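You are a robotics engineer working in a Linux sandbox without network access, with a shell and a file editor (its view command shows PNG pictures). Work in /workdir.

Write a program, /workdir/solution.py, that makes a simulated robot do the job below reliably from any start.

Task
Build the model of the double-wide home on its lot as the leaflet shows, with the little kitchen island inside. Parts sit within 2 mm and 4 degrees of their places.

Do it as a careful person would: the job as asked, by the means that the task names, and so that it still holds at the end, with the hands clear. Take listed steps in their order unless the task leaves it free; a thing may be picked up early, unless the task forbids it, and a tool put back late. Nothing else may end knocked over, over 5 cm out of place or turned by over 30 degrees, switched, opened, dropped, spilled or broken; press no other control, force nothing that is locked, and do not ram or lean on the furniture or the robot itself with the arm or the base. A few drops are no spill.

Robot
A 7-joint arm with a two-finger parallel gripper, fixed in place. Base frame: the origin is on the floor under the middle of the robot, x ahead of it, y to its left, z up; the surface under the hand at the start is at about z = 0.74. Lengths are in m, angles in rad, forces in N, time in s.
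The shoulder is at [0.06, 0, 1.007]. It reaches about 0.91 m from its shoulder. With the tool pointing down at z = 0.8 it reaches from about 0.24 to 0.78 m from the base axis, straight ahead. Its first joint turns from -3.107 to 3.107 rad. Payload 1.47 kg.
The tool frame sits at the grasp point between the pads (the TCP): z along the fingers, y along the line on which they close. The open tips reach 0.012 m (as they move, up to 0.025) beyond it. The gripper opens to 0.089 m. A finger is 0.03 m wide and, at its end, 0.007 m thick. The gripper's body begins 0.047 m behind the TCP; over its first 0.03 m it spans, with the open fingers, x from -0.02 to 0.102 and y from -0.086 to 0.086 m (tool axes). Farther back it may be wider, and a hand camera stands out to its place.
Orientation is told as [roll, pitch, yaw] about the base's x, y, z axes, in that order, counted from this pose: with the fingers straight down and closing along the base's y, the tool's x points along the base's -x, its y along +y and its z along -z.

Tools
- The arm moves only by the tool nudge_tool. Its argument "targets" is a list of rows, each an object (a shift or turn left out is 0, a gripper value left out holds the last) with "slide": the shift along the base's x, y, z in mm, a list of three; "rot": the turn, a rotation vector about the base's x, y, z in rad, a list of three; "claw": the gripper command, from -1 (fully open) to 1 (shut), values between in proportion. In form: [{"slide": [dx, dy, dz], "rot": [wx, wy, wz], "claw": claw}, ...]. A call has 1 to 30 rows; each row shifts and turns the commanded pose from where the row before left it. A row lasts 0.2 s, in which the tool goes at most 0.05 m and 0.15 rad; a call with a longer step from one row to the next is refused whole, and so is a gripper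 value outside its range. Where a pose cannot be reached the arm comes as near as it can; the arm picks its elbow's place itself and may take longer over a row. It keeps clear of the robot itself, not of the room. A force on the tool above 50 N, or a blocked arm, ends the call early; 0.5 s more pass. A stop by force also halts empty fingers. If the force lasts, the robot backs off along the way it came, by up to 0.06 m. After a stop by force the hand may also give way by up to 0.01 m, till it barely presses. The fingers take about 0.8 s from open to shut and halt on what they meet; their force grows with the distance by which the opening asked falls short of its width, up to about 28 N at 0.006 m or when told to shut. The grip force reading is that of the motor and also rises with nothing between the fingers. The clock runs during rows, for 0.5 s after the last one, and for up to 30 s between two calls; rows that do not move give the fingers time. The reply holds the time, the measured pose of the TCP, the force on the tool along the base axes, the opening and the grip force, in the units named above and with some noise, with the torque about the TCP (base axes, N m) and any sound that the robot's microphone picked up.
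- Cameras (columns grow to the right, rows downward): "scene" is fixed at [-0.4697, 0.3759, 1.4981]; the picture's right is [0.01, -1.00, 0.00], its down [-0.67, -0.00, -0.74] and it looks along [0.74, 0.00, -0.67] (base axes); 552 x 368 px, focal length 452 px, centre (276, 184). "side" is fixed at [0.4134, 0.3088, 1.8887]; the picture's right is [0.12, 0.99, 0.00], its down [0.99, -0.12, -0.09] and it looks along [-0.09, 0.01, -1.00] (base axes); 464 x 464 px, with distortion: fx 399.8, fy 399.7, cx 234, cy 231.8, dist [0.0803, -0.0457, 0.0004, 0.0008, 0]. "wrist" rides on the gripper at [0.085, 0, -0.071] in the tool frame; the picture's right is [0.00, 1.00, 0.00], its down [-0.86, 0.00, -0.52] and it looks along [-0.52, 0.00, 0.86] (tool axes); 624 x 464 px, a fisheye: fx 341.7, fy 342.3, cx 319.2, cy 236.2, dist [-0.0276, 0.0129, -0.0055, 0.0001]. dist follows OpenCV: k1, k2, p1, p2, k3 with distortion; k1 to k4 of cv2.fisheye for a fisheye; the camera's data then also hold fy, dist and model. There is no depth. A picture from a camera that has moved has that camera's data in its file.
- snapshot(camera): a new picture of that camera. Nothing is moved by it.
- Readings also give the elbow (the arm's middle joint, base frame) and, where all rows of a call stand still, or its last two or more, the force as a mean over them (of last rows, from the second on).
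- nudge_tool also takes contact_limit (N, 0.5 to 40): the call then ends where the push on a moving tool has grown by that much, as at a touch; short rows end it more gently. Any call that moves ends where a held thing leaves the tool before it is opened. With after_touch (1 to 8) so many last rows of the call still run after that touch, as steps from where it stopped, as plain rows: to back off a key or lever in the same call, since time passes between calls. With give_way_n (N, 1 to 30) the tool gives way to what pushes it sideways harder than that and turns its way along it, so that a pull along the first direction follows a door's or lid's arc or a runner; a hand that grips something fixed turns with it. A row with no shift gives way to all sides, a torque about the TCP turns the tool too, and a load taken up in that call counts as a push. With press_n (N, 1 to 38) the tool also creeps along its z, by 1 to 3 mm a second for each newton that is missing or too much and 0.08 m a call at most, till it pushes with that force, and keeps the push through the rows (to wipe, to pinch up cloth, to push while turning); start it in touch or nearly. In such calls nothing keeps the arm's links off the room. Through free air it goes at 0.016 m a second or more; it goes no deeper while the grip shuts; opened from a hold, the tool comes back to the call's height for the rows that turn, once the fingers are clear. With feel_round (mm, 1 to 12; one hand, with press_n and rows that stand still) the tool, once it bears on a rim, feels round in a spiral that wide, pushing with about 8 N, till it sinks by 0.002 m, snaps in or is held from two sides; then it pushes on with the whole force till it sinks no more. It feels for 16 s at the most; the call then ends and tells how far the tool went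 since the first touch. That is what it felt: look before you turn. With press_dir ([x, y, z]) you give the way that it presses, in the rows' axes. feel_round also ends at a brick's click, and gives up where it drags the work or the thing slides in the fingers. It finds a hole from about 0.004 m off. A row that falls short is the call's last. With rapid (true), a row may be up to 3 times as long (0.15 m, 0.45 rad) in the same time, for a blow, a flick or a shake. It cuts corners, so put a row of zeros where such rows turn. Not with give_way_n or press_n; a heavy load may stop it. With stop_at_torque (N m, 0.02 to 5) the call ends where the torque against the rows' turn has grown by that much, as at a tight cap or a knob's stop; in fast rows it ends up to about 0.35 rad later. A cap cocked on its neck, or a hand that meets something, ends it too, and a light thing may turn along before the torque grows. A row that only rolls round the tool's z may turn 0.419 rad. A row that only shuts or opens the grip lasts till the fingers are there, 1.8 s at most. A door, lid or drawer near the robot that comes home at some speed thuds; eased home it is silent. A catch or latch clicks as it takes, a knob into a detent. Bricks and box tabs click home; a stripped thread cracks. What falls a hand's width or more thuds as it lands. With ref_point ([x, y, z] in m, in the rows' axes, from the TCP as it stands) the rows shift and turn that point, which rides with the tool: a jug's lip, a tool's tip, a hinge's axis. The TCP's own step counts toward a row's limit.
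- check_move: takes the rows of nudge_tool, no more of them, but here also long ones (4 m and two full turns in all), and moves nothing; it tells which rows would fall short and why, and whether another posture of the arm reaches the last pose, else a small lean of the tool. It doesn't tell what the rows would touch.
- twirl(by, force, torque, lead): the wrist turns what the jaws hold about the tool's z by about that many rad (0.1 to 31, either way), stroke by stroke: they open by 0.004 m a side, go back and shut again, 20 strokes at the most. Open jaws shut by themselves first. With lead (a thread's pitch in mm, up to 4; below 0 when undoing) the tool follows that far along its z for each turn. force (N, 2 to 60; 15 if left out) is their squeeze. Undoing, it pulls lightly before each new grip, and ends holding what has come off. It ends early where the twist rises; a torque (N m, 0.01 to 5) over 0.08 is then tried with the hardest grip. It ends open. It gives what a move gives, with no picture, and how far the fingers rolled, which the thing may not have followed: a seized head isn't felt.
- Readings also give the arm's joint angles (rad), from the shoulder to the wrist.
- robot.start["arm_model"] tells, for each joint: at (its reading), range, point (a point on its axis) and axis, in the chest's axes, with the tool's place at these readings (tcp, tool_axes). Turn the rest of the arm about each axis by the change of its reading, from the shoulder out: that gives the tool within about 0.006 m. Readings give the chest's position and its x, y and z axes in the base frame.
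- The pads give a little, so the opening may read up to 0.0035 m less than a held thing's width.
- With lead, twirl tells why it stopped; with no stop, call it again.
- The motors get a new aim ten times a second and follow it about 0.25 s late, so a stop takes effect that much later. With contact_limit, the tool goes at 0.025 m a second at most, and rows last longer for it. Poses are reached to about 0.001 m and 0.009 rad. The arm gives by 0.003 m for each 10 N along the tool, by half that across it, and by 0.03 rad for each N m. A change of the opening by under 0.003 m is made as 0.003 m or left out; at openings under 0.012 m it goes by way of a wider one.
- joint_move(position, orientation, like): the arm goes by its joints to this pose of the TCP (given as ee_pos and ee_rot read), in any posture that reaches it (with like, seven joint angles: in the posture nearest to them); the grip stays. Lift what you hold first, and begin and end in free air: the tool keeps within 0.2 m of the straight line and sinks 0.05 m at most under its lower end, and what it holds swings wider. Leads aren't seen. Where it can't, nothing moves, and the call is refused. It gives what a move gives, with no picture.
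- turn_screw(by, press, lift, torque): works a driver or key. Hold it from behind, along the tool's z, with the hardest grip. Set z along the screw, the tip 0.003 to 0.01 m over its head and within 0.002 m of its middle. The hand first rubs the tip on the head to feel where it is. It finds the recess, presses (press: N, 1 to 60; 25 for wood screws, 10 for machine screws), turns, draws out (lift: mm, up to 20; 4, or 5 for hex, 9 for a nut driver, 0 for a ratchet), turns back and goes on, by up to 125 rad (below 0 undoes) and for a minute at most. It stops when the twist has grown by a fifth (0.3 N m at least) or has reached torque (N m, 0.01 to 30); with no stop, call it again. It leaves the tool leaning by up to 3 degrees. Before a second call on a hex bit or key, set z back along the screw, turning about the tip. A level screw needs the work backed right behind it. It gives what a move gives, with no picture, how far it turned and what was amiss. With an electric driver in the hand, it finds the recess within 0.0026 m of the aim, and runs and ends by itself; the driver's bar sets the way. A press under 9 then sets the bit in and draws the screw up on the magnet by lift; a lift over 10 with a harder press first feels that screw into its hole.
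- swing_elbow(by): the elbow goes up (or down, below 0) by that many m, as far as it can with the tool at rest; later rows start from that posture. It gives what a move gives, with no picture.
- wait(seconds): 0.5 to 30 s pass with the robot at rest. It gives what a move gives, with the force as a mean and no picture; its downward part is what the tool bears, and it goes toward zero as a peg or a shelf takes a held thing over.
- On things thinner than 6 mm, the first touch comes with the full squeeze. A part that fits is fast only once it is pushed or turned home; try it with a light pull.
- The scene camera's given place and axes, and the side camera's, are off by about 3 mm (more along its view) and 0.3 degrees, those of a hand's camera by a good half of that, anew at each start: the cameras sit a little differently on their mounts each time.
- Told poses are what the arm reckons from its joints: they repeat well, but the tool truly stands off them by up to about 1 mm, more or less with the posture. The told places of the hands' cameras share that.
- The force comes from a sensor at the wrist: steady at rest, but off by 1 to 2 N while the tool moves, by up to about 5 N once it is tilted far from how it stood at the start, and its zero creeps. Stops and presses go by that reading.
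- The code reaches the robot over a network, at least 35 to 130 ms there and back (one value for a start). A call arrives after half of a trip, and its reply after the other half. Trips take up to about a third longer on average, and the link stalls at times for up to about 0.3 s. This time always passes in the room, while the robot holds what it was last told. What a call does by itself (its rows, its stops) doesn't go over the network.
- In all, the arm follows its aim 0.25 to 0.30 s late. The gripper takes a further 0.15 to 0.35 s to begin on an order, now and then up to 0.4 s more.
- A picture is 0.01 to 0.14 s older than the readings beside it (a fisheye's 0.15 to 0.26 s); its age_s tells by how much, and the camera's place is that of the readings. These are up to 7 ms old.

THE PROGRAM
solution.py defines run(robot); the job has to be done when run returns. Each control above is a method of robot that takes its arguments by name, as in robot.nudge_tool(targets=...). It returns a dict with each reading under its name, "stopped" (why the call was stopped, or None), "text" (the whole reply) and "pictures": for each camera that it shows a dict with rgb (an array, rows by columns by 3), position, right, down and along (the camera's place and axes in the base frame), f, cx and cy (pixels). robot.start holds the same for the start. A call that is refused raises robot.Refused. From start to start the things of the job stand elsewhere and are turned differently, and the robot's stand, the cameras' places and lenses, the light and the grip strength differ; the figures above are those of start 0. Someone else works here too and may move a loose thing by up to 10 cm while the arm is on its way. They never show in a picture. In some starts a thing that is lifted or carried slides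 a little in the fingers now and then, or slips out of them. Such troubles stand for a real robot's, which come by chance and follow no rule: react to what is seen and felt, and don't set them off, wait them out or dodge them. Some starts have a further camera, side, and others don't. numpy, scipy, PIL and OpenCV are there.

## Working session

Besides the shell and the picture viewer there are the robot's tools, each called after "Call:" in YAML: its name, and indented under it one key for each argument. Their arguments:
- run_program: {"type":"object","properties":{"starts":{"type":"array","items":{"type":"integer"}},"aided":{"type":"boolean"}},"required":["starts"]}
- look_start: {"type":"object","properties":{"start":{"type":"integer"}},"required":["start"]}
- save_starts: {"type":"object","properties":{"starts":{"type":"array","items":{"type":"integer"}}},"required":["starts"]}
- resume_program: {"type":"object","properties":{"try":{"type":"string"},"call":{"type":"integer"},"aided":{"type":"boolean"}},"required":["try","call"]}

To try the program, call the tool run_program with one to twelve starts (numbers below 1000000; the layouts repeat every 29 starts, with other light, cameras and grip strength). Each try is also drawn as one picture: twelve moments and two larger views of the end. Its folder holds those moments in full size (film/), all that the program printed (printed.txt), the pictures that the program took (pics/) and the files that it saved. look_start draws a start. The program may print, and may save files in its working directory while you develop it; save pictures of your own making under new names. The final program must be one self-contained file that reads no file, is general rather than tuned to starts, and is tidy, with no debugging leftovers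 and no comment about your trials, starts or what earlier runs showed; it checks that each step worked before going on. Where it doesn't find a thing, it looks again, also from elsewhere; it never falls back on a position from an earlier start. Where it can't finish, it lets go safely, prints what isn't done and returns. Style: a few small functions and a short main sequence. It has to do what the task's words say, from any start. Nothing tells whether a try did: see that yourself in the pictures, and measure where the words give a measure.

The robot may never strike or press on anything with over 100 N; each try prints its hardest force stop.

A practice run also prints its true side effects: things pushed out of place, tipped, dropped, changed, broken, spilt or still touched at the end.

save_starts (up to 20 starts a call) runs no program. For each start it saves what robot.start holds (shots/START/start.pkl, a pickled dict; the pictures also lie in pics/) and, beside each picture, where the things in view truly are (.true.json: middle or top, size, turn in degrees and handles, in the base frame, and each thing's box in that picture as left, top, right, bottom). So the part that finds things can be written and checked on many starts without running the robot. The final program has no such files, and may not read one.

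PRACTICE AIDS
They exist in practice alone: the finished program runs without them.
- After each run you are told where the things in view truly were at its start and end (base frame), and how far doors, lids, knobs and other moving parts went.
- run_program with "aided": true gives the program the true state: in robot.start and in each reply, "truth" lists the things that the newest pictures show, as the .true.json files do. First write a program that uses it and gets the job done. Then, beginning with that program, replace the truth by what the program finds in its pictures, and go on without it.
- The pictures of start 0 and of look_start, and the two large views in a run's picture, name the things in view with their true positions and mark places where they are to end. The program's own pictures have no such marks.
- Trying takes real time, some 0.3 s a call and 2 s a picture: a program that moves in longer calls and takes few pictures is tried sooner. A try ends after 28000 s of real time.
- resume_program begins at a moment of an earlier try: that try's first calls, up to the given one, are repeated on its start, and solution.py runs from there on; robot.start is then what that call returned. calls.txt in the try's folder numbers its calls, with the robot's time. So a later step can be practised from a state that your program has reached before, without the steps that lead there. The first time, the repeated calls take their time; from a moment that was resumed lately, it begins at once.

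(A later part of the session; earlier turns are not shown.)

```bash
cd /workdir; sed -n 925,1345p solution.py
```

```text
    q, cost = q[cost < 3], cost[cost < 3]
    gap = forearm_room(q, [POLE, *obstacles])
    return q[np.where(gap > 5, cost - gap / 50, np.inf).argmin()] if (gap > 5).any() else None


def between(a, b, step):
    """Postures from a to b such that no part of the arm goes much more than step from one to the next."""
    n = int(abs(b - a) @ [600, 600, 400, 400, 250, 250, 130] / step) + 2
    return a + (b - a) * np.linspace(0, 1, n)[:, None]


def route(start, goal, balls, obstacles):
    """The lowest chain of postures from start to goal whose straight links keep clear, or None.

    Only near its ends may it be as close to an obstacle as they are.
    """
    stops, ways = [start, goal], [(0, 0), (70, 0), (150, 0), (250, 0), (70, 70), (70, -70), (130, 130), (130, -130)]
    for q, up, (back, aside) in itertools.product((start, goal), (0, 30, 70, 140, 260), ways):
        x, y = unit(SHOULDER[:2] - tool_at(q)[:2, 3])
        stops.append(posture(flat(x * back - y * aside, y * back + x * aside, up) @ tool_at(q), obstacles, q) if up or back else None)
    stops = np.array([q for q in stops if q is not None])
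    places, ends = link_frames(stops)[6][0], room(stops[:2], balls, obstacles)

    def is_clear(q):
        away = norm(link_frames(q)[6][0][:, None] - places[:2], axis=2)
        return (room(q, balls, obstacles) >= (ends - 1 + away[..., None] / 25).min(1).clip(max=12)).all(1)

    queue, done, free = [(0.0, 0.0, [0])], set(), np.flatnonzero(is_clear(stops))
    while queue:
        _, cost, path = heapq.heappop(queue)
        here = path[-1]
        if here in done or len(path) > 1 and not is_clear(between(*stops[path[-2:]], 12)).all():
            continue
        if here == 1:
            return stops[path]
        done.add(here)
        for k in free:
            more = cost + 40 + norm(places[k] - places[here]) + 2 * abs(places[k, 2] - places[here, 2])
            heapq.heappush(queue, (more + norm(places[k] - places[1]), more, path + [k]))
    return None


class Arm:
    """The robot's controls in mm and poses, with the latest readings and the pose that the tool is aimed at."""

    def __init__(self, robot):
        self.robot, self.aim, self.width = robot, None, 0.0
        self.note(robot.start)

    def note(self, reply):
        """Takes in the readings. The width is that of what the fingers are meant to hold."""
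        turn = Rotation.from_euler('xyz', reply['ee_rot']).as_matrix()
        self.tool = frame(1000 * np.array(reply['ee_pos']), turn) @ DOWN
        self.q = np.array(reply['joint angles'])
        self.opening = 1000 * reply['opening']
        self.stopped = reply.get('stopped')
        if self.aim is None or self.stopped or norm((self.aim - self.tool)[:3, 3]) > 5:
            self.aim = self.tool
        if self.width and (self.opening < self.width / 2 or 'left the tool' in (self.stopped or '')):
            self.width = 0.0
            raise Slipped('it slipped out of the fingers')

    def swing(self, q):
        """Goes straight by the joints to this posture, in shorter steps where a long one is refused."""
        tool, span, reply = tool_at(q), abs(q - self.q).max(), None
        angles = Rotation.from_matrix((tool @ DOWN)[:3, :3]).as_euler('xyz')
        if span < 1.5:
            with contextlib.suppress(self.robot.Refused):
                reply = self.robot.joint_move(position=(tool[:3, 3] / 1000).tolist(), orientation=angles.tolist(), like=q.tolist())
        if reply is None and span > 0.3:
            self.swing((self.q + q) / 2)
            return self.swing(q)
        if reply is None:
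            raise Failed('the arm refuses the move')
        self.aim = tool
        self.note(reply)
        if self.stopped or norm((tool - self.tool)[:3, 3]) > 15 or abs(q - self.q)[3:].max() > 0.6:
            raise Failed('the arm did not get there')

    def slide(self, goal, step=25.0, **limits):
        """Goes straight to this tool pose, by rows of at most step."""
        shift = goal[:3, 3] - self.aim[:3, 3]
        turn = Rotation.from_matrix(goal[:3, :3] @ self.aim[:3, :3].T).as_rotvec()
        n = int(np.clip(np.ceil(max(norm(shift) / step, norm(turn) / 0.1)), 1, 30))
        self.aim = goal
        self.note(self.robot.nudge_tool(targets=[{'slide': (shift / n).tolist(), 'rot': (turn / n).tolist()}] * n, **limits))

    def press(self, force, **search):
        """Bears straight down with this force."""
        self.note(self.robot.nudge_tool(targets=[{}] * 5, press_n=force, press_dir=[0, 0, -1], **search))
        self.aim = self.tool

    def rise(self, height, step=25.0):
        self.slide(flat(z=height) @ self.aim, step)

    def open(self, opening):
        self.width = 0.0
        self.note(self.robot.nudge_tool(targets=[{'claw': float(np.clip(1 - 2 * opening / WIDEST, -1, 1))}]))

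    def picture(self, grain):
        """The mean of as many of the wrist camera's pictures as it takes to bring their grain down to this."""
        self.note(self.robot.wait(seconds=0.5))
        images = []
        for _ in range(6):
            shot = self.robot.snapshot(camera='wrist')['pictures']['wrist']
            images.append(shot['rgb'])
            mean = np.mean(images, 0, np.float32)
            if graininess(mean) < grain:
                break
        return {**shot, 'rgb': mean}


# ---------------------------------------------------------------- choosing a grip

SPARE = 10.0
CRUISE = 115.0
RETREAT = 30.0
Move = collections.namedtuple('Move', 'cost reach grip width goal', defaults=[None] * 4)


def slab(height):
    """The table with a layer of this height on it."""
    return obstacle(flat(z=TABLE), block(2000, 2000, -100, height))


def placed(tools, balls):
    """The centres of the tool's balls for many poses of it."""
    return tools[:, None, :3, 3] + balls[:, :3] @ np.swapaxes(tools[:, :3, :3], 1, 2)


def aloft(tool, balls, height=CRUISE):
    """The tool raised till all its balls are at this height over the table."""
    return flat(z=max(TABLE + height - (apply(tool, balls[:, :3])[:, 2] - balls[:, 3]).min(), 0)) @ tool


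def load_balls(part, grip):
    """Balls on a part's edges, in the frame of the tool that holds it."""
    P = apply(inv(grip), part.shape.points[::len(part.shape.points) // 80])
    return np.c_[P, np.full(len(P), 2.0)]


def lean(tools):
    return np.arccos(np.clip(-tools[..., 2, 2], -1, 1))


def grips(part, rolls):
    """The ways to hold a part where it lies: tool poses in its frame before and after the fingers close, widths and costs.

    Deep, central grips are best. A hand that is rolled to one side gets to tight places, but tips the part as it closes.
    """
    found = []
    ways = itertools.product((0, np.pi), np.arange(36) * np.pi / 18, (0, -4, 4, -9, 9, -16, 16, -24, 24), range(-2, 17, 2))
    flip, pitch, shift, depth = np.array(list(ways)).T
    for centre, axis, width, extra in part.holds:
        base = Rotation.align_vectors([axis], [[0, 1, 0]])[0]
        tools = twists(np.c_[np.zeros((len(flip), 3)), (base * Rotation.from_euler('zy', np.c_[flip, pitch])).as_rotvec()])
        tools[:, :3, 3] = centre + tools[:, :3, 0] * shift[:, None] + tools[:, :3, 2] * (depth - tip(width))[:, None]
        keep = lean(part.pose @ tools) < 1.1
        tools, pivot = tools[keep], flat(z=tip(width) - 5)
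        pad = np.array(list(itertools.product((width / 2 - 1.2, 1.2 - width / 2), range(-12, 13, 4), np.arange(0.5, 24, 2))))
        touching = part.shape.distance(placed(tools, pad[:, [1, 0, 2]] * [1, 1, -1] + [0, 0, tip(width)])) < 0
        area, overlap = (how(np.split(touching * what, 2, 1), 2).min(0) for how, what in ((np.sum, 8), (np.max, pad[:, 2])))
        cost = abs(shift[keep]) / 12 - np.log(area.clip(25, 250) / 250) / 2 + (18.5 - overlap).clip(0) / 15 + (width < 6) / 2 + extra
        for roll in rolls:
            tilt = roll * min(0.1, 1.8 / width)
            good = (area > 20) & (overlap - abs(tilt) * width / 2 > 2.4) & (abs(roll) * lean(part.pose @ tools) < 1.5)
            reaches = tools[good] @ pivot @ twist([0, 0, 0, tilt, 0, 0]) @ inv(pivot)
            found.append((reaches, tools[good], np.full(good.sum(), width), cost[good] + 2 * bool(roll) + abs(roll) / 3))
    return [np.concatenate(column) for column in zip(*found)]


def leeway(tools, widths, things, steps, enough, bulk=1.0):
    """How far the open hand keeps from the things when it goes back along its fingers and up by each of the steps."""
    gap = np.where(lean(tools) < 1.1, enough, 0)
    for width in set(widths):
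        balls = hand_balls(width + SPARE, width + 5)
        for back, up in steps:
            todo = (widths == width) & (gap > 1)
            if todo.any():
                centres = placed(tools[todo] @ flat(z=-back), balls) + [0, 0, up]
                gap[todo] = np.minimum(gap[todo], clearance(centres, balls[:, 3] * bulk, things, enough))
    return gap


def snugness(tools, widths, part):
    """The cost of how near the open hand comes to the part that it is to hold."""
    gap = leeway(part.pose @ tools, widths, [part], ((0, 0), (15, 0), (RETREAT, 0), (RETREAT, 25), (RETREAT, 70)), 3.0)
    return np.where(gap > 1.2, (2.2 - gap).clip(0), np.inf)


def difficulty(tools, widths, things):
    """The cost of bringing the hand to each of these poses among the things, and up from it; infinite where it does not fit."""
    gap = leeway(tools, widths, things, ((0, 0), (0, 12), (0, 30), (0, 70), (15, 0), (RETREAT, 0), (RETREAT, 30), (RETREAT, 80)), 15.0, 1.15)
    return 2.5 * lean(tools) + np.where(gap > 1, 1.2 / gap.clip(1), np.inf)


def approach(tool, balls, obstacles, height=CRUISE):
    """The postures above this tool pose and at it, or None if the arm does not get there."""
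    low = posture(tool, obstacles)
    high = None if low is None else posture(aloft(tool, balls, height), obstacles, low)
    return None if high is None or room(np.array([high, low]), balls, []).min() < 8 else np.array([high, low])


def strain(tool, balls, obstacles):
    """The cost of the arm's postures above this tool pose and at it; infinite if it does not get there."""
    q = approach(tool, balls, obstacles)
    return np.inf if q is None else awkwardness(q).max() + (15 - forearm_room(q, obstacles).min()) / 10


def plan(part, goals, things, rolls=range(-3, 4)):
    """The best move that takes the part to one of the goals.

    The finger tips may just touch the table. A small part may be let go a little above it, where leaning fingers get no lower.
    """
    reaches, tools, widths, costs = grips(part, rolls)
    for tool in part.shunned:
        costs += 1.2 * (norm(tools[:, :3, :3] - tool[:3, :3], axis=(1, 2)) < 0.3)
    things, leans = [slab(-1.5), *things], np.min([np.full(len(tools), np.inf)] + [lean(goal @ tools) for goal in goals], 0)
    least = np.where(leans < 1.1, costs + 2.5 * (lean(part.pose @ reaches) + leans), np.inf)
    best, strains = Move(np.inf), {}
    on_table = all(apply(goal, part.shape.corners)[:, 2].min() < TABLE + 1 for goal in goals)

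    def strain_at(place, tool, width):
        key = place.tobytes(), tool[:3, :3].round(2).tobytes()
        if key not in strains:
            strains[key] = strain(place @ tool, np.vstack([load_balls(part, tool), hand_balls(width)]), things)
        return strains[key]

    for batch in np.array_split(np.argsort(least), len(least) // 100 + 1):
        batch = batch[least[batch] < best.cost]
        taking = costs[batch] + difficulty(part.pose @ reaches[batch], widths[batch], things)
        batch, taking = batch[taking < best.cost], taking[taking < best.cost]
        taking += snugness(reaches[batch], widths[batch], part)
        batch, taking = batch[taking < best.cost], taking[taking < best.cost]
        for goal, lift in itertools.product(goals, (0, 6, 12) if part.small and on_table else (0,)):
            for k, cost in zip(batch, taking + lift / 4 + difficulty(flat(z=lift) @ goal @ tools[batch], widths[batch], things)):
                for place, tool in ((part.pose, reaches[k]), (flat(z=lift) @ goal, tools[k])):
                    cost += strain_at(place, tool, widths[k]) if cost < best.cost else 0
                if cost < best.cost:
                    best = Move(cost, reaches[k], tools[k], widths[k], goal)
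    return best


def free_places(part, rest, table, things):
    """For each of several headings, the pose in which the part would have most room when it rests steadily like this."""
    P, corners = load_balls(part, np.eye(4))[::2], apply(rest, part.shape.corners)
    if ConvexHull(corners[corners[:, 2] < 1.5, :2]).equations[:, 2].max() > -1.5:
        return []
    spots, places = twists(np.array([(x, y, 0, 0, 0, 0) for x in range(-500, 421, 20) for y in range(-300, -39, 20)])), []
    for yaw in np.arange(8) * np.pi / 4:
        poses = spots @ flat(yaw=yaw) @ rest
        x, y, _ = np.moveaxis(placed(poses, P), -1, 0)
        gaps = np.minimum(clearance(placed(table @ poses, P), 0, things, 70.0), np.min([x + 540, 450 - x, y + 345], (0, 2)))
        remote = abs(norm((table @ poses)[:, :2, 3] - SHOULDER[:2], axis=1) - 480) + 3 * np.maximum(poses[:, 1, 3] + 120, 0)
        best = np.where(gaps > 12, gaps - remote / 10, -np.inf).argmax()
        places += [table @ poses[best]] if gaps[best] > 12 else []
    return places


def stepping_stones(part, places, goals, things, limit=np.inf):
    """Those of the places from which the part gets to one of the goals at about the least cost, and below the limit."""
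    costs = [plan(part.at(place), goals, things, [0]).cost for place in places]
    return [place for place, cost in zip(places, costs) if cost < min(limit, min(costs) + 1)]


def next_move(part, table, things):
    """The best next move of a part.

    If no good grip takes it to its seat, it is put down on a free place: upright, or else as few moves from that as can be.
    """
    things = [thing for thing in things if thing is not part]
    direct = plan(part, part.seats(), things)
    if direct.cost > 5:
        upright, *others = [free_places(part, rest, table, things) for rest in part.rests()]
        goals = stepping_stones(part, upright, part.seats(), things, direct.cost - 1.5)
        for _ in range(4):
            move = plan(part, goals, things)
            if move.cost < np.inf:
                return move
            if direct.cost == np.inf:
                goals = [place for places in others for place in stepping_stones(part, places, goals, things)]
    return direct


def move_aside(part, table, things):
    """The best move that takes a part from where it is in the way to a free place."""
    places = [place for rest in part.rests() for place in free_places(part, rest, table, things)]
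    return plan(part, places, [thing for thing in things if thing is not part])


def plan_drag(part, things):
    """The best way to draw a low part into the open with the shut fingers on its top. It may follow only half of the way."""
    things, corners = [thing for thing in things if thing is not part], apply(part.pose, part.shape.corners)
    top, best = corners[corners[:, 2] > corners[:, 2].max() - 1].mean(0), Move(np.inf)
    strokes, P = ring(0, 0, 0, 30, 24), apply(part.pose, part.shape.points)
    gaps = np.array([clearance(P + share * strokes[:, None], 0, things, 40.0) for share in (0, 0.25, 0.5, 1)])
    k = gaps.sum(0).argmax()
    has_flat_top = part.shape.distance(apply(inv(part.pose), ring(*top - [0, 0, 1], 3))).max() < 0
    if top[2] > TABLE + 20 or not has_flat_top or gaps[2:, k].min() < gaps[0, k] + 5:
        return best
    tools = np.array([flat(*top + [0, 0, 3], yaw) @ pitched(pitch) @ DOWN @ flat(x=15 * np.sign(pitch), z=-tip(0))
                      for yaw in np.arange(24) * np.pi / 12 for pitch in np.arange(-4, 5) * 0.17])
    costs = sum(difficulty(frame(share * strokes[k]) @ tools, np.zeros(len(tools)), things) for share in (0, 0.5, 1))
    for tool, cost in zip(tools, costs):
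        for shift in (np.eye(4), frame(strokes[k])):
            cost += strain(shift @ tool, hand_balls(0), things) if cost < best.cost else 0
        if cost < best.cost:
            best = Move(cost, inv(part.pose) @ tool, goal=frame(strokes[k]) @ part.pose)
    return best


# ---------------------------------------------------------------- moving about and looking

GRAIN = 3.6


class Site:
    """What is known of the table and the things on it, with the arm's ways to move and to look there."""

    def __init__(self, robot):
        self.arm = Arm(robot)
        self.mount = inv(self.arm.tool) @ camera_pose(robot.start['pictures']['wrist'])
        self.correction, self.white, self.table = np.eye(4), None, None
        self.lot, self.leaflet = Thing('lot', lot_shape()), Thing('leaflet', leaflet_shape())
        self.parts, self.fixtures = kit(self.lot), [slab(310)]
        self.held = self.grip = None

    def things(self):
        return [thing for thing in (self.lot, self.leaflet, *self.parts) if thing.pose is not None]

    def built(self):
        return [self.lot] + [part for part in self.parts if part.seated()]

    def to_do(self):
        return [part for part in self.parts if not part.seated()]

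    def topmost(self):
        """The parts that are built in and have no other resting on them."""
        built = self.built()[1:]
        return [part for part in built
                if not any(other.centre()[2] > part.centre()[2] + 3 and intrusion(part, [other]) > -1 for other in built)]

    def neighbours(self, part, radius=130):
        """The other loose parts that lie near a part, the nearest first."""
        loose = [other for other in self.to_do() if other.pose is not None and other is not part]
        gaps = {other: other.shape.distance(apply(inv(other.pose), part.centre())) for other in loose}
        return sorted((other for other in loose if gaps[other] < radius), key=gaps.get)

    def rivals(self, part):
        """The missing parts that might be taken for this one."""
        return [other for other in self.parts if other.pose is None and other.shape is not part.shape
                and np.allclose(other.shape.high[:2], part.shape.high[:2])]

    def on_table(self, P):
        """At which of these spots a part may lie."""
        x, y, _ = apply(inv(self.table), P).T
        return (abs(x) < 750) & (-380 < y) & (y < 90)

    def balls(self):
        hand = hand_balls(self.arm.opening)
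        return np.vstack([load_balls(self.held, self.grip), hand]) if self.arm.width else hand

    def cruise(self):
        """The height at which the hand and its load clear all parts."""
        lying = [part for part in self.parts if part.pose is not None and not (self.arm.width and part is self.held)]
        return max([CRUISE] + [apply(part.pose, part.shape.corners)[:, 2].max() - TABLE + 20 for part in lying])

    def climb(self, more=0.0):
        high = aloft(self.arm.aim, self.balls(), self.cruise() + more)
        if high[2, 3] > self.arm.tool[2, 3] + 3:
            self.arm.slide(high)

    def travel(self, goal):
        """Goes to this posture over everything on the table. A load goes by short, slow steps, so that it is not flung if it slips."""
        self.climb()
        stops = route(self.arm.q, goal, self.balls(), [slab(self.cruise() - 20)] + self.fixtures)
        if stops is None:
            raise Failed('there is no free way')
        for q in stops[1:]:
            steps = int(norm((tool_at(q) - self.arm.tool)[:3, 3]) / 50) if self.arm.width else 0
            for step in np.linspace(self.arm.q, q, steps + 2)[1:]:
                self.arm.swing(step)

    def go_above(self, tool):
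        """Goes to above this tool pose. A load is carried along the lawn, not over the house."""
        stops = approach(tool, self.balls(), self.fixtures, self.cruise())
        if stops is None:
            raise Failed('the place is out of reach')
        lot, high = self.lot.pose, tool_at(stops[0])
        here, there = (inv(lot) @ self.arm.tool)[:2, 3], (inv(lot) @ high)[:2, 3]
        turnings = np.clip([here[0], there[0]], -190, 190)
        for x in turnings if self.arm.width and np.ptp(turnings) > 60 else []:
            q = posture(frame(lot[:3, :2] @ ([x, -50] - there)) @ high, self.fixtures, stops[0])
            if q is not None and norm([x, -50] - there) > 40 and room(q[None], self.balls(), self.fixtures).min() > 12:
                self.travel(q)
        self.travel(stops[0])

    def look(self, grain=GRAIN):
        shot = self.arm.picture(grain)
        if self.arm.width:
            self.held.pose = self.arm.tool @ inv(self.grip)
        white = np.array([1.35, 1.27, 1.16]) * shot['rgb'].mean() if self.white is None else self.white
        return Picture(shot, self.arm.tool, self.arm.opening, self.correction, white)

    def look_at(self, spot, distance, side, lean=0.0, grain=GRAIN):
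        """Takes a picture of a spot from above, with the camera on about this side of the hand and leaning that way."""
        obstacles, distance = [slab(self.cruise() - 20)] + self.fixtures, distance + self.cruise() - CRUISE
        for farther, more, turn in itertools.product((0, 50), (0, -0.2, 0.2, -0.45, 0.45), (0, 0.5, -0.5, 1, -1)):
            camera = flat(*spot[:2], TABLE, side + turn) @ pitched(lean + more) @ flat(z=distance + farther) @ DOWN @ flat(yaw=-np.pi / 2)
            q = posture(camera @ inv(self.mount), obstacles)
            if q is not None and awkwardness(q) < 1.3 and room(q[None], self.balls(), obstacles).min() > 12:
                with contextlib.suppress(Failed):
                    self.travel(q)
                    return self.look(grain)
        return None

    def look_round(self, spot, distance, grain=GRAIN):
        """Pictures of a spot from three sides."""
        back = heading(self.table) + np.pi / 2
        pictures = [self.look_at(spot, distance, back + turn, lean, grain) for turn, lean in ((1.3, 0.4), (0, 0), (-1.3, 0.4))]
        if not any(pictures):
```

```bash
cd /workdir; sed -n 1345,1786p solution.py
```

```text
        if not any(pictures):
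            raise Failed('the camera does not get there')
        return list(filter(None, pictures))


def find_lot(site):
    """Finds the lot and the leaflet behind it from high up, and returns the pictures taken."""
    pictures = []
    for (reach, lean), azimuth in itertools.product(((350, 0.15), (430, -0.05), (450, 0.15)), (0.4, -0.3, 1.1, 0, 0.75, -1.1, 1.9)):
        picture = site.look_at(SHOULDER + apply(flat(yaw=azimuth), np.array([reach, 0, 0])), 470, azimuth, lean)
        if picture and site.lot.pose is None:
            identify([site.lot], [picture], [], within(SHOULDER, 800))
        if picture and site.lot.pose is not None:
            concrete = apply(site.lot.pose, np.vstack([stripe(-55, 55, y, 12) for y in (0, 40, 85)]))
            if site.white is None and picture.shows(concrete).any():
                site.white = picture.white = np.median(picture.sample(picture.project(concrete))[picture.shows(concrete)], 0)
            pictures.append(picture)
            identify([site.leaflet], [picture], [site.lot], within(site.lot.centre(), 450))
        if site.leaflet.pose is not None:
            return pictures
    raise Failed('the lot and its leaflet are not in sight')


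def find_fixtures(site, pictures):
    """Places the table, the leaflet's stand, the table's rim and the window. The rim is behind the stand, where the pictures show it."""
    site.table = site.leaflet.pose @ flat(x=(inv(site.leaflet.pose) @ site.lot.pose)[0, 3])
    rim = Thing('rim', rim_shape(), flat(*site.leaflet.pose[:2, 3], TABLE, heading(site.leaflet.pose)) @ flat(y=49))
    support, move = fit([rim], pictures, (0.01, 12, 0.01, 1e-4, 1e-4, 0.02), site.things(), rim.pose) if pictures else (0, None)
    rim.pose = move @ rim.pose if support > 0.5 else rim.pose
    window = obstacle(rim.pose, box(-2000, 2000, 63, 500, 0, 1000), box(-2000, 2000, 47, 500, 0, 68))
    site.fixtures = [obstacle(site.leaflet.pose, bar(-210, 210, (-47, 0), (47, 0), (3, 300), (8, 300))), rim, window]


def survey(site):
    """Finds the lot, the leaflet and the parts, and measures how the camera sits on the hand."""
    site.arm.rise(max(1100 - site.arm.tool[2, 3], 0))
    pictures = find_lot(site)
    find_fixtures(site, [])
    back = heading(site.table) + np.pi / 2
    pictures += [site.look_at(site.lot.centre(), 270, back + turn, 0.3) for turn in (np.pi / 2, -np.pi / 2)]
    views = [site.look_at(apply(site.table, np.array([x, -140, 0])), 290, back) for x in (-440, -250, 250, 410)]
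    pictures, views = list(filter(None, pictures)), list(filter(None, views))
    site.correction = calibrate(site.lot, pictures + views, [site.leaflet])
    for picture in pictures + views:
        picture.pose = picture.told @ site.correction
    identify([site.leaflet], pictures + views, [site.lot], within(site.leaflet.centre(), 250))
    identify(site.parts, views, site.things(), site.on_table)
    find_fixtures(site, views)
    search(site, site.arm.tool[:3, 3])


def sight_building(site, picture, about):
    """Fits the lot and all that is built on it to the picture, best of all about some pose, and tells whether they are there.

    In shade, fewer edges show; these are enough where they lie just as expected.
    """
    built, level = site.built(), flat(*site.lot.pose[:2, 3], TABLE, heading(site.lot.pose)) @ inv(site.lot.pose)
    for thing in built:
        thing.pose = level @ thing.pose
    best, move = 0.0, np.eye(4)
    for shift in (2, 6, 12):
        if best < 0.7:
            support, trial = fit(built, [picture], (shift, shift, 1, 0.004, 0.004, shift / 200), site.things(), level @ about)
            best, move = (support, trial) if support > best + 0.03 else (best, move)
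    there = best > (0.4 if norm((move @ about - about)[:3, 3]) < 2 else 0.5)
    for thing in built * bool(there):
        thing.pose = move @ thing.pose
    return there


def check_lot(site, pictures):
    """Brings the place of the lot up to date, if the pictures show enough of it."""
    picture = max(pictures, key=lambda picture: picture.share(site.lot, site.things()))
    if picture.share(site.lot, site.things()) > 0.25 and not sight_building(site, picture, site.lot.pose):
        built, before = site.built()[1:], site.lot.pose
        identify([site.lot], pictures, [site.leaflet], within(site.lot.centre(), 300))
        for part in built:
            part.pose = site.lot.pose @ inv(before) @ part.pose


def is_there(site, part, pictures):
    """Whether the pictures leave no doubt that the part is about where it was. A loose part is fitted to them."""
    share, k = max((picture.share(part, site.things()) * (norm(picture.pose[:3, 3] - part.centre()) < 420), k)
                   for k, picture in enumerate(pictures))
    if share < (0.2 if part.seated() else 0.1):
        return True
    slack, pivot = sliding(part, 0.7 if part.seated() else 2)
    support, move = fit([part], [pictures[k]], slack, site.things(), pivot)
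    if part.seated():
        return support > 0.5
    seen = part.at(move @ part.pose)
    if min(support, lengthwise(seen, pictures[k], [thing for thing in site.things() if thing is not part])) < 0.37:
        return False
    part.pose = seen.pose
    return True


def best_sighting(site, part, pictures, allowed, guesses):
    """The score and the pose of the part's clearest sighting in the pictures, with some guessed poses among those tried."""
    known = site.things()
    views, guesses = [View(picture, known) for picture in pictures], [part.at(pose) for pose in guesses]
    found = [(judge(guess, views, known, True), guess) for guess in guesses] + sightings(part, views, known, allowed, True)
    return max(((score, seen.pose) for score, seen in found), key=lambda sighting: sighting[0], default=(0, None))


def settle(part, pose):
    """Takes a sighting for the part's pose, and makes it exact if that is in a seat or upright on the table."""
    part.pose = pose
    if part.seated():
        part.pose = min(part.seats(), key=part.offset)
    elif pose[2, 2] > 0.996 and abs(pose[2, 3] - TABLE) < 3:
        part.pose = flat(*pose[:2, 3], TABLE, heading(pose))


def locate(site, part, pictures):
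    """Looks in the pictures for a part that may lie anyhow, and makes sure of it in finer ones. Returns its best sighting."""
    part.pose, seats = None, part.seats()[:2] if part.holder in site.built() else []
    score, pose = best_sighting(site, part, pictures, site.on_table, seats)
    if score > part.shape.sure / 2:
        spot = part.at(pose).centre()
        finer, near = site.look_round(spot, 240, 0.7 * GRAIN), within(spot, 40 + 1.3 * part.shape.high[0])
        score, pose = best_sighting(site, part, finer, near, [pose, *seats])
        for rival in site.rivals(part):
            better, place = best_sighting(site, rival, finer, near, [pose, pose @ flat(yaw=np.pi)])
            if better > max(score, rival.shape.sure) and intrusion(rival.at(place), [part.at(pose)]) > 1:
                settle(rival, place)
                return locate(site, part, pictures)
    if score > part.shape.sure:
        settle(part, pose)
    return score, pose


def search(site, near):
    """Looks for the parts whose place is not known, all over the table, beginning near a spot.

    Where a part is nowhere seen clearly, the best of its fairly clear sightings counts.
    """
    spots, seen = apply(site.table, np.array(list(itertools.product((-450, -230, 0, 210, 400), (-220, -80), (0,))))), []
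    for spot in sorted(spots, key=lambda spot: norm((spot - near)[:2])):
        missing = [part for part in site.parts if part.pose is None]
        with contextlib.suppress(Failed):
            pictures = missing and site.look_round(spot, 270)
            seen += [(*locate(site, part, pictures), part) for part in missing]
    for score, pose, part in sorted(seen, key=lambda sighting: -sighting[0]):
        if part.pose is None and score > 0.78 * part.shape.sure:
            settle(part, pose)


def take_stock(site, spot):
    """Checks all that is round a spot, and finds the parts that are not where they were.

    A part may only be hidden by another, so the missing ones are looked for first and the built ones are checked last.
    """
    pictures = site.look_round(spot, 270)
    check_lot(site, pictures)
    doubted = {part: None for part in site.parts if part.pose is None}
    doubted.update({part: part.pose for part in site.to_do() if part.pose is not None and not is_there(site, part, pictures)})
    for part in doubted:
        part.pose = None
    for part, pose in doubted.items():
        part.pose = pose
        if pose is None or not is_there(site, part, pictures):
            locate(site, part, pictures)
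    search(site, spot)
    for part in reversed(site.topmost()):
        if all(other.pose is not None for other in site.parts) and not is_there(site, part, pictures):
            locate(site, part, pictures)
            search(site, spot)


# ---------------------------------------------------------------- handling a part

def descend(arm, tool, way=(0, 0, 1)):
    """Goes onto the line that runs this way through a tool pose, then along it to the pose or to a touch just before it."""
    start = frame(np.multiply(way, (arm.aim - tool)[:3, 3] @ way)) @ tool
    if norm((start - arm.aim)[:3, 3]) > 1.5:
        arm.slide(start)
    arm.slide(tool, 5, contact_limit=4)
    if arm.stopped and norm((tool - arm.tool)[:3, 3]) > 2.5:
        raise Failed('the hand met something on its way')


def reach_for(site, part, reach, opening):
    """Brings the hand to a pose in the part's frame, and looks on the way whether the part and its neighbours are still there."""
    arm, back = site.arm, reach @ flat(z=-RETREAT)

    def sight():
        picture = site.look()
        for other in [part, *site.neighbours(part)]:
            if not is_there(site, other, [picture]):
                other.pose = None
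                raise Failed(f'the {other.name} is not where it was')

    site.climb()
    arm.open(opening)
    site.go_above(part.pose @ back)
    sight()
    descend(arm, part.pose @ back)
    sight()
    descend(arm, part.pose @ reach, arm.aim[:3, 2])
    touched = arm.stopped
    sight()
    short = (part.pose @ reach - arm.tool)[:3, 3]
    if norm(short) > 4:
        raise Failed('the fingers are not at it')
    if norm(short) > 0.7 and not touched:
        arm.slide(frame(short) @ arm.aim, contact_limit=4)


def pick(site, part, move):
    """Takes the part up with the grip of this move."""
    arm = site.arm
    site.held, site.grip = part, move.grip
    reach_for(site, part, move.reach, move.width + SPARE)
    miss = untwist(inv(part.pose @ move.reach) @ arm.tool)
    site.grip = move.grip @ twist(miss * [1, 0, 1, 0, 1, 0])
    arm.open(0)
    if not -4 < arm.opening - move.width < 2:
        part.pose = None
        raise Failed('the fingers did not close on it')
    arm.width = arm.opening
    arm.rise(15, 5)


def release(site):
    arm = site.arm
    site.held.pose = arm.tool @ inv(site.grip)
    arm.open(arm.opening + SPARE)
    arm.slide(arm.aim @ flat(z=-RETREAT), 5)


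def at_same_height(part, move, picture):
    """The move of a part that looks the same in the picture, but leaves it as high as it is."""
    centre = apply(move, part.centre())
    ray = centre - picture.pose[:3, 3]
    return frame(ray * (part.centre() - centre)[2] / ray[2]) @ move


def sight_load(site, picture):
    """Measures how the held part sits in the fingers, where it may have slid, and tells whether it is still about there.

    The picture does not tell how far off a tiny part is, so that is taken to be as deep in the fingers as it was.
    """
    tool, part = site.arm.tool, site.held
    level = tool @ pitched(np.arctan2(-tool[2, 0], -tool[2, 2]))
    support, move = fit([part], [picture], (0.3, 0.4, 0.08, 0.003, 0.001, 0.003), site.things(), tool)
    better, slip = fit([part], [picture], (2.5, 0.4, 4, 0.003, 0.07, 0.003), site.things(), level)
    if better > support + 0.08:
        support, move = better, at_same_height(part, slip, picture) if part.shape.high.max() < 20 else slip
    if support > 0.4:
        site.grip = inv(move @ part.pose) @ tool
    return support > 0.4


def insert(site, part, which):
    """Brings the held part to this one of its seats, pushes it home and lets go.

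    Each new try keeps farther from the part next to it. A small part that touches a little early has slid down in the fingers.
    """
    arm = site.arm

    def above(height, aside=0.0):
        return frame(site.lot.pose[:3, :3] @ [0, aside, height]) @ part.seats()[which] @ site.grip

    def height():
        return (arm.tool - above(0))[2, 3]

    def sight():
        picture = site.look()
        if not sight_building(site, picture, part.seats()[which]):
            raise Failed('the lot is not where it was')
        if part.holder is not site.lot:
            holder = part.holder.pose
            part.holder.pose = fit([part.holder], [picture], (0.4, 0.4, 0.2, 0.002, 0.002, 0.003), site.things(), holder)[1] @ holder
        if not sight_load(site, picture):
            raise Failed('it does not sit in the fingers as it did')

    site.go_above(above(0, part.aside))
    sight()
    descend(arm, above(part.hover, part.aside))
    sight()
    for aside in part.aside * np.arange(4) / 5:
        arm.slide(above(part.hover, aside), 2)
        sight()
        arm.slide(above(part.hover - 2, aside), 2)
        arm.slide(above(-2, aside), 1.2, contact_limit=3.5)
        if part.small and 1.2 < height() - part.depth < 6:
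            site.grip = flat(z=height() - part.depth) @ site.grip
            continue
        for search in ({}, {'feel_round': 4}):
            arm.press(5.5, **search)
            if height() < part.depth - 2:
                arm.press(9)
            if height() < (part.depth / 2 if part.small else 2):
                return release(site)
    raise Failed('it does not go home')


def check_seat(site, part, which):
    """Looks whether the part that was just let go sits in its seat. It cannot be any lower than that."""
    picture, part.pose = site.look(), flat(z=3) @ part.seats()[which]
    sight_building(site, picture, part.seats()[which])
    part.pose = part.seats()[which]
    support, move = fit([part], [picture], (2, 2, 2, 0.04, 0.02, 0.02), site.things(), part.pose)
    if apply(move, part.centre())[2] < part.centre()[2]:
        move = at_same_height(part, move, picture)
    if support < 0.48 or part.offset(move @ part.pose) > 2.6:
        part.pose = None
        raise Failed('it is not seen to sit in its seat')


def lower(site, place):
    """Lowers the held part towards this place till something touches, and tells how far above the place that is."""
    arm = site.arm
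    sight_load(site, site.look())
    arm.slide(flat(z=15) @ place @ site.grip, 5, contact_limit=4)
    if not arm.stopped:
        arm.slide(flat(z=-8) @ place @ site.grip, 1.2, contact_limit=4)
    return (arm.tool - place @ site.grip)[2, 3]


def set_down(site, place):
    site.go_above(place @ site.grip)
    if lower(site, place) > 20:
        raise Failed('the hand met something on its way')
    release(site)
    site.held.pose = place


def free_hand(site):
    """Lays down what the hand holds, on a free place if it gets to one, and goes up with the fingers open."""
    arm, part = site.arm, site.held
    if not arm.width and aloft(arm.aim, site.balls(), site.cruise() - 20)[2, 3] > arm.aim[2, 3]:
        arm.open(max(arm.opening + 4, 14))
        arm.slide(arm.aim @ flat(z=-RETREAT), 5)
    if arm.width:
        things = [thing for thing in site.things() + site.fixtures if thing is not part]
        places = np.array([place for rest in part.rests() for place in free_places(part, rest, site.table, things)]).reshape(-1, 4, 4)
        costs = difficulty(places @ site.grip, np.full(len(places), arm.width), [slab(0), *things]) - places[:, 2, 2]
        for k in np.argsort(costs + norm((places @ site.grip - arm.tool)[:, :3, :3], axis=(1, 2))):
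            with contextlib.suppress(Failed):
                if arm.width and costs[k] < np.inf:
                    set_down(site, places[k])
    if arm.width:
        pose = arm.tool @ inv(site.grip)
        lower(site, flat(z=TABLE - apply(pose, part.shape.corners)[:, 2].min()) @ pose)
        release(site)
    site.climb()
    arm.open(WIDEST)


def carry(site, part, move):
    """Picks the part up and puts it into its seat, or down on a free place."""
    which = np.argmin([norm(move.goal - seat) for seat in part.seats()])
    pick(site, part, move)
    if part.at(move.goal).seated():
        insert(site, part, which)
        check_seat(site, part, which)
    else:
        set_down(site, move.goal)


def drag(site, part, move):
    """Draws the part along the table with the shut fingers on its top, and looks where it has got to."""
    arm = site.arm
    reach_for(site, part, move.reach, 0)
    arm.slide(flat(z=-7) @ arm.aim, 1.2, contact_limit=3)
    arm.slide(frame((move.goal - part.pose)[:3, 3]) @ arm.aim, 3, press_n=4, press_dir=[0, 0, -1])
    arm.rise(6)
    part.pose = None
    free_hand(site)
    take_stock(site, move.goal[:3, 3])


# ---------------------------------------------------------------- the job

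def advance(site, part):
    """Takes the part to its seat, or to a free place from which that will be easier.

    Where it has no good grip, the parts next to it are taken out of its way, and then it is drawn into the open.
    """
    if part.pose is None:
        raise Failed('it is nowhere to be seen')
    things = site.things() + site.fixtures
    move = next_move(part, site.table, things)
    if move.cost > 7:
        stroke = plan_drag(part, things)
        stuck = move.goal is None and stroke.goal is None
        for neighbour in site.neighbours(part, 130 if stuck else 50):
            aside = move_aside(neighbour, site.table, things)
            if aside.cost < move.cost and (stuck or intrusion(part, [neighbour]) < -1):
                return carry(site, neighbour, aside)
        if stroke.goal is not None:
            return drag(site, part, stroke)
    if move.goal is None:
        locate(site, part, site.look_round(part.centre(), 270))
        raise Failed('there is no way to grip it')
    carry(site, part, move)


def recover(site, part, why):
    """Frees the hand after a mishap, and finds out where things now are. What it lays down is looked at anew."""
    print(f'{part.name}: {why}')
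    spot, holding = site.arm.tool[:3, 3], site.arm.width
    if isinstance(why, Slipped):
        site.held.pose = None
    elif site.held is part:
        part.shunned.append(site.grip)
    with contextlib.suppress(Failed):
        free_hand(site)
        if holding:
            locate(site, site.held, site.look_round(site.held.centre(), 270))
        take_stock(site, spot)


def build(site):
    """Works through the leaflet till a last look finds every part in its seat, or one part has had too many tries."""
    tries = {part: 0 for part in site.parts}
    while site.to_do() and max(tries.values()) < 12:
        part = site.to_do()[0]
        tries[part] += 6 if part.pose is None else 1
        try:
            advance(site, part)
            if not site.to_do():
                free_hand(site)
                take_stock(site, site.lot.centre())
        except Failed as why:
            recover(site, part, why)


def run(robot):
    site = Site(robot)
    try:
        survey(site)
        build(site)
    except Failed as why:
        print(f'Stopped: {why}')
    with contextlib.suppress(Failed):
        free_hand(site)
        site.climb(80)
    if site.to_do():
        print('Not built in:', ', '.join(part.name for part in site.to_do()))
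```

Call:
run_program:
  starts: [3105,3111,3121,3126]

```text
start 3105: the program ran to its end; ended at 848 s after 616 calls; force stops 0; side effects: none; picture: runs/046_start3105/film.png
truly, at the start (base frame, m): model lot middle [0.31, 0.307, 0.755], turned -48.0 degrees; model chassis middle [0.179, 0.454, 0.746], turned 44.0 degrees; model chassis middle [0.098, 0.49, 0.746], turned 44.0 degrees; cream model section middle [0.065, 0.576, 0.76], turned 40.0 degrees; grey model section middle [-0.015, 0.699, 0.76], turned -92.0 degrees; model island middle [0.193, 0.596, 0.746], turned 154.0 degrees; cooler roof middle [0.47, 0.18, 0.755], turned 47.0 degrees; chimney roof middle [0.523, 0.086, 0.758], turned 49.0 degrees; ridge cap middle [0.702, 0.087, 0.752], turned 49.0 degrees; model porch middle [0.204, 0.656, 0.748], turned -45.0 degrees; model stairway middle [0.162, 0.699, 0.746], turned 27.0 degrees; porch canopy middle [0.611, 0.271, 0.768], turned 97.0 degrees; model tree middle [0.646, 0.193, 0.778], turned -160.0 degrees; yard sign middle [0.659, 0.12, 0.758], turned -87.0 degrees; model leaflet middle [0.422, 0.481, 0.89], turned -45.0 degrees
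truly, at the end (base frame, m): model lot middle [0.311, 0.307, 0.755], turned -48.0 degrees; model chassis middle [0.361, 0.352, 0.758], turned -48.0 degrees; model chassis middle [0.32, 0.315, 0.758], turned 132.0 degrees; cream model section middle [0.321, 0.315, 0.784], turned -48.0 degrees; grey model section middle [0.362, 0.352, 0.784], turned 132.0 degrees; model island middle [0.294, 0.346, 0.775], turned 131.0 degrees; cooler roof middle [0.319, 0.314, 0.813], turned -49.0 degrees; chimney roof middle [0.363, 0.354, 0.816], turned 132.0 degrees; ridge cap middle [0.342, 0.334, 0.819], turned 132.0 degrees; model porch middle [0.304, 0.261, 0.76], turned -48.0 degrees; model stairway middle [0.279, 0.239, 0.758], turned -49.0 degrees; porch canopy middle [0.305, 0.261, 0.78], turned -48.0 degrees; model tree middle [0.192, 0.343, 0.79], turned 126.0 degrees; yard sign middle [0.217, 0.284, 0.77], turned -48.0 degrees; model leaflet middle [0.422, 0.481, 0.89], turned -45.0 degrees; wide window middle [0.499, 0.57, 1.085], slid to -0.0 (shut 0.0, open 0.3)
truly, parts that move: wide window slides from 0 (shut) to 300 (open) mm: -0 at the start, -0 to -0 on the way, -0 at the end

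start 3111: the program ran to its end; ended at 963 s after 830 calls; force stops 0; side effects: none; picture: runs/046_start3111/film.png
truly, at the start (base frame, m): model lot middle [0.354, 0.259, 0.755], turned -44.0 degrees; model chassis middle [0.179, 0.408, 0.746], turned 47.0 degrees; model chassis middle [0.139, 0.479, 0.746], turned 50.0 degrees; cream model section middle [0.107, 0.558, 0.76], turned 44.0 degrees; grey model section middle [0.018, 0.592, 0.76], turned 51.0 degrees; model island middle [0.276, 0.664, 0.746], turned -178.0 degrees; cooler roof middle [0.508, 0.135, 0.755], turned 44.0 degrees; chimney roof middle [0.571, 0.063, 0.758], turned 39.0 degrees; ridge cap middle [0.614, -0.01, 0.752], turned 41.0 degrees; model porch middle [0.186, 0.698, 0.748], turned 147.0 degrees; model stairway middle [0.12, 0.725, 0.746], turned -108.0 degrees; porch canopy middle [0.645, 0.248, 0.768], turned 99.0 degrees; model tree middle [0.806, 0.147, 0.778], turned 92.0 degrees; yard sign middle [0.712, 0.142, 0.758], turned -157.0 degrees; model leaflet middle [0.443, 0.445, 0.89], turned -43.0 degrees; wide window middle [0.535, 0.535, 1.085], slid to -0.0 (shut 0.0, open 0.3)
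truly, at the end (base frame, m): model lot middle [0.355, 0.259, 0.755], turned -44.0 degrees; model chassis middle [0.401, 0.308, 0.758], turned -44.0 degrees; model chassis middle [0.363, 0.268, 0.758], turned 136.0 degrees; cream model section middle [0.364, 0.268, 0.784], turned -44.0 degrees; grey model section middle [0.401, 0.308, 0.784], turned 136.0 degrees; model island middle [0.335, 0.296, 0.775], turned -44.0 degrees; cooler roof middle [0.362, 0.267, 0.813], turned -44.0 degrees; chimney roof middle [0.403, 0.31, 0.816], turned 136.0 degrees; ridge cap middle [0.383, 0.288, 0.819], turned 136.0 degrees; model porch middle [0.351, 0.212, 0.76], turned 136.0 degrees; model stairway middle [0.329, 0.189, 0.758], turned -44.0 degrees; porch canopy middle [0.352, 0.212, 0.78], turned -44.0 degrees; model tree middle [0.233, 0.285, 0.79], turned -75.0 degrees; yard sign middle [0.263, 0.229, 0.77], turned -44.0 degrees; model leaflet middle [0.443, 0.445, 0.89], turned -43.0 degrees; wide window middle [0.535, 0.535, 1.085], slid to -0.0 (shut 0.0, open 0.3)
truly, parts that move: wide window slides from 0 (shut) to 300 (open) mm: -0 at the start, -0 to -0 on the way, -0 at the end
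canopy: it is not seen to sit in its seat

start 3121: the program ran to its end; ended at 1122 s after 824 calls; force stops 0; side effects: none; picture: runs/046_start3121/film.png
truly, at the start (base frame, m): model lot middle [0.383, 0.097, 0.755], turned -89.0 degrees; model chassis middle [0.386, 0.303, 0.746], turned 5.0 degrees; model chassis middle [0.412, 0.374, 0.746], turned 0.0 degrees; cream model section middle [0.43, 0.451, 0.76], turned -179.0 degrees; grey model section middle [0.383, 0.564, 0.76], turned -7.0 degrees; model island middle [0.586, 0.576, 0.746], turned -116.0 degrees; cooler roof middle [0.382, -0.096, 0.755], turned -1.0 degrees; chimney roof middle [0.38, -0.197, 0.758], turned -12.0 degrees; ridge cap middle [0.388, -0.291, 0.752], turned 0.0 degrees; model porch middle [0.598, 0.469, 0.748], turned -10.0 degrees; model stairway middle [0.522, 0.594, 0.746], turned -40.0 degrees; porch canopy middle [0.572, -0.115, 0.768], turned 7.0 degrees; model tree middle [0.576, -0.237, 0.778], turned -91.0 degrees; yard sign middle [0.585, -0.288, 0.758], turned 8.0 degrees; model leaflet middle [0.588, 0.167, 0.89], turned -90.0 degrees
truly, at the end (base frame, m): model lot middle [0.384, 0.097, 0.755], turned -89.0 degrees; model chassis middle [0.452, 0.098, 0.758], turned 91.0 degrees; model chassis middle [0.396, 0.097, 0.758], turned -89.0 degrees; cream model section middle [0.397, 0.097, 0.784], turned -89.0 degrees; grey model section middle [0.452, 0.098, 0.784], turned 91.0 degrees; model island middle [0.396, 0.137, 0.775], turned 91.0 degrees; cooler roof middle [0.395, 0.097, 0.813], turned -89.0 degrees; chimney roof middle [0.454, 0.098, 0.816], turned 91.0 degrees; ridge cap middle [0.425, 0.098, 0.819], turned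 91.0 degrees; model porch middle [0.348, 0.067, 0.76], turned 91.0 degrees; model stairway middle [0.316, 0.066, 0.758], turned -89.0 degrees; porch canopy middle [0.348, 0.067, 0.78], turned -89.0 degrees; model tree middle [0.317, 0.201, 0.79], turned 115.0 degrees; yard sign middle [0.298, 0.141, 0.77], turned 91.0 degrees; model leaflet middle [0.588, 0.167, 0.89], turned -90.0 degrees; wide window middle [0.706, 0.15, 1.085], slid to -0.0 (shut 0.0, open 0.3)
truly, parts that move: wide window slides from 0 (shut) to 300 (open) mm: -0 at the start, -0 to -0 on the way, -0 at the end
front chassis: it slipped out of the fingers
cooler roof: it slipped out of the fingers

start 3126: the program ran to its end; ended at 903 s after 576 calls; force stops 0; side effects: none; picture: runs/046_start3126/film.png
truly, at the start (base frame, m): model lot middle [0.341, -0.108, 0.755], turned -87.0 degrees; model chassis middle [0.359, 0.094, 0.746], turned -3.0 degrees; model chassis middle [0.35, 0.19, 0.746], turned 0.0 degrees; cream model section middle [0.358, 0.257, 0.76], turned 0.0 degrees; grey model section middle [0.298, 0.388, 0.76], turned -146.0 degrees; model island middle [0.525, 0.297, 0.746], turned -33.0 degrees; cooler roof middle [0.329, -0.313, 0.755], turned -2.0 degrees; chimney roof middle [0.36, -0.401, 0.758], turned -1.0 degrees; ridge cap middle [0.35, -0.513, 0.752], turned -24.0 degrees; model porch middle [0.527, 0.376, 0.748], turned 176.0 degrees; model stairway middle [0.54, 0.191, 0.746], turned 91.0 degrees; porch canopy middle [0.525, -0.47, 0.768], turned 82.0 degrees; model tree middle [0.532, -0.35, 0.778], turned -146.0 degrees; yard sign middle [0.477, -0.533, 0.758], turned -77.0 degrees; model leaflet middle [0.528,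 -0.077, 0.89], turned -92.0 degrees; wide window middle [0.656, -0.05, 1.085], slid to -0.0 (shut 0.0, open 0.3)
truly, at the end (base frame, m): model lot middle [0.341, -0.108, 0.755], turned -87.0 degrees; model chassis middle [0.354, -0.108, 0.758], turned 93.0 degrees; model chassis middle [0.408, -0.105, 0.758], turned 93.0 degrees; cream model section middle [0.353, -0.108, 0.784], turned -87.0 degrees; grey model section middle [0.409, -0.105, 0.784], turned 93.0 degrees; model island middle [0.352, -0.068, 0.775], turned 93.0 degrees; cooler roof middle [0.351, -0.108, 0.813], turned -87.0 degrees; chimney roof middle [0.411, -0.105, 0.816], turned 93.0 degrees; ridge cap middle [0.355, -0.498, 0.748], turned -22.0 degrees; model porch middle [0.527, 0.376, 0.748], turned 176.0 degrees; model stairway middle [0.54, 0.191, 0.746], turned 91.0 degrees; porch canopy middle [0.525, -0.47, 0.768], turned 82.0 degrees; model tree middle [0.532, -0.35, 0.778], turned -146.0 degrees; yard sign middle [0.477, -0.533, 0.758], turned -77.0 degrees; red double breaker middle [0.215, -0.635, 0.777], turned -90.0 degrees; blue breaker middle [0.215, -0.704, 0.777], turned -90.0 degrees
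truly, parts that move: wide window slides from 0 (shut) to 300 (open) mm: -0 at the start, -0 to -0 on the way, -0 at the end
ridge cap: it slipped out of the fingers
ridge cap: the place is out of reach
ridge cap: the place is out of reach
ridge cap: the place is out of reach
ridge cap: the place is out of reach
ridge cap: the place is out of reach
ridge cap: the place is out of reach
ridge cap: the place is out of reach
ridge cap: the place is out of reach
ridge cap: the place is out of reach
ridge cap: the place is out of reach
ridge cap: the place is out of reach
Not built in: ridge cap, porch, stairway, canopy, sign, tree
```

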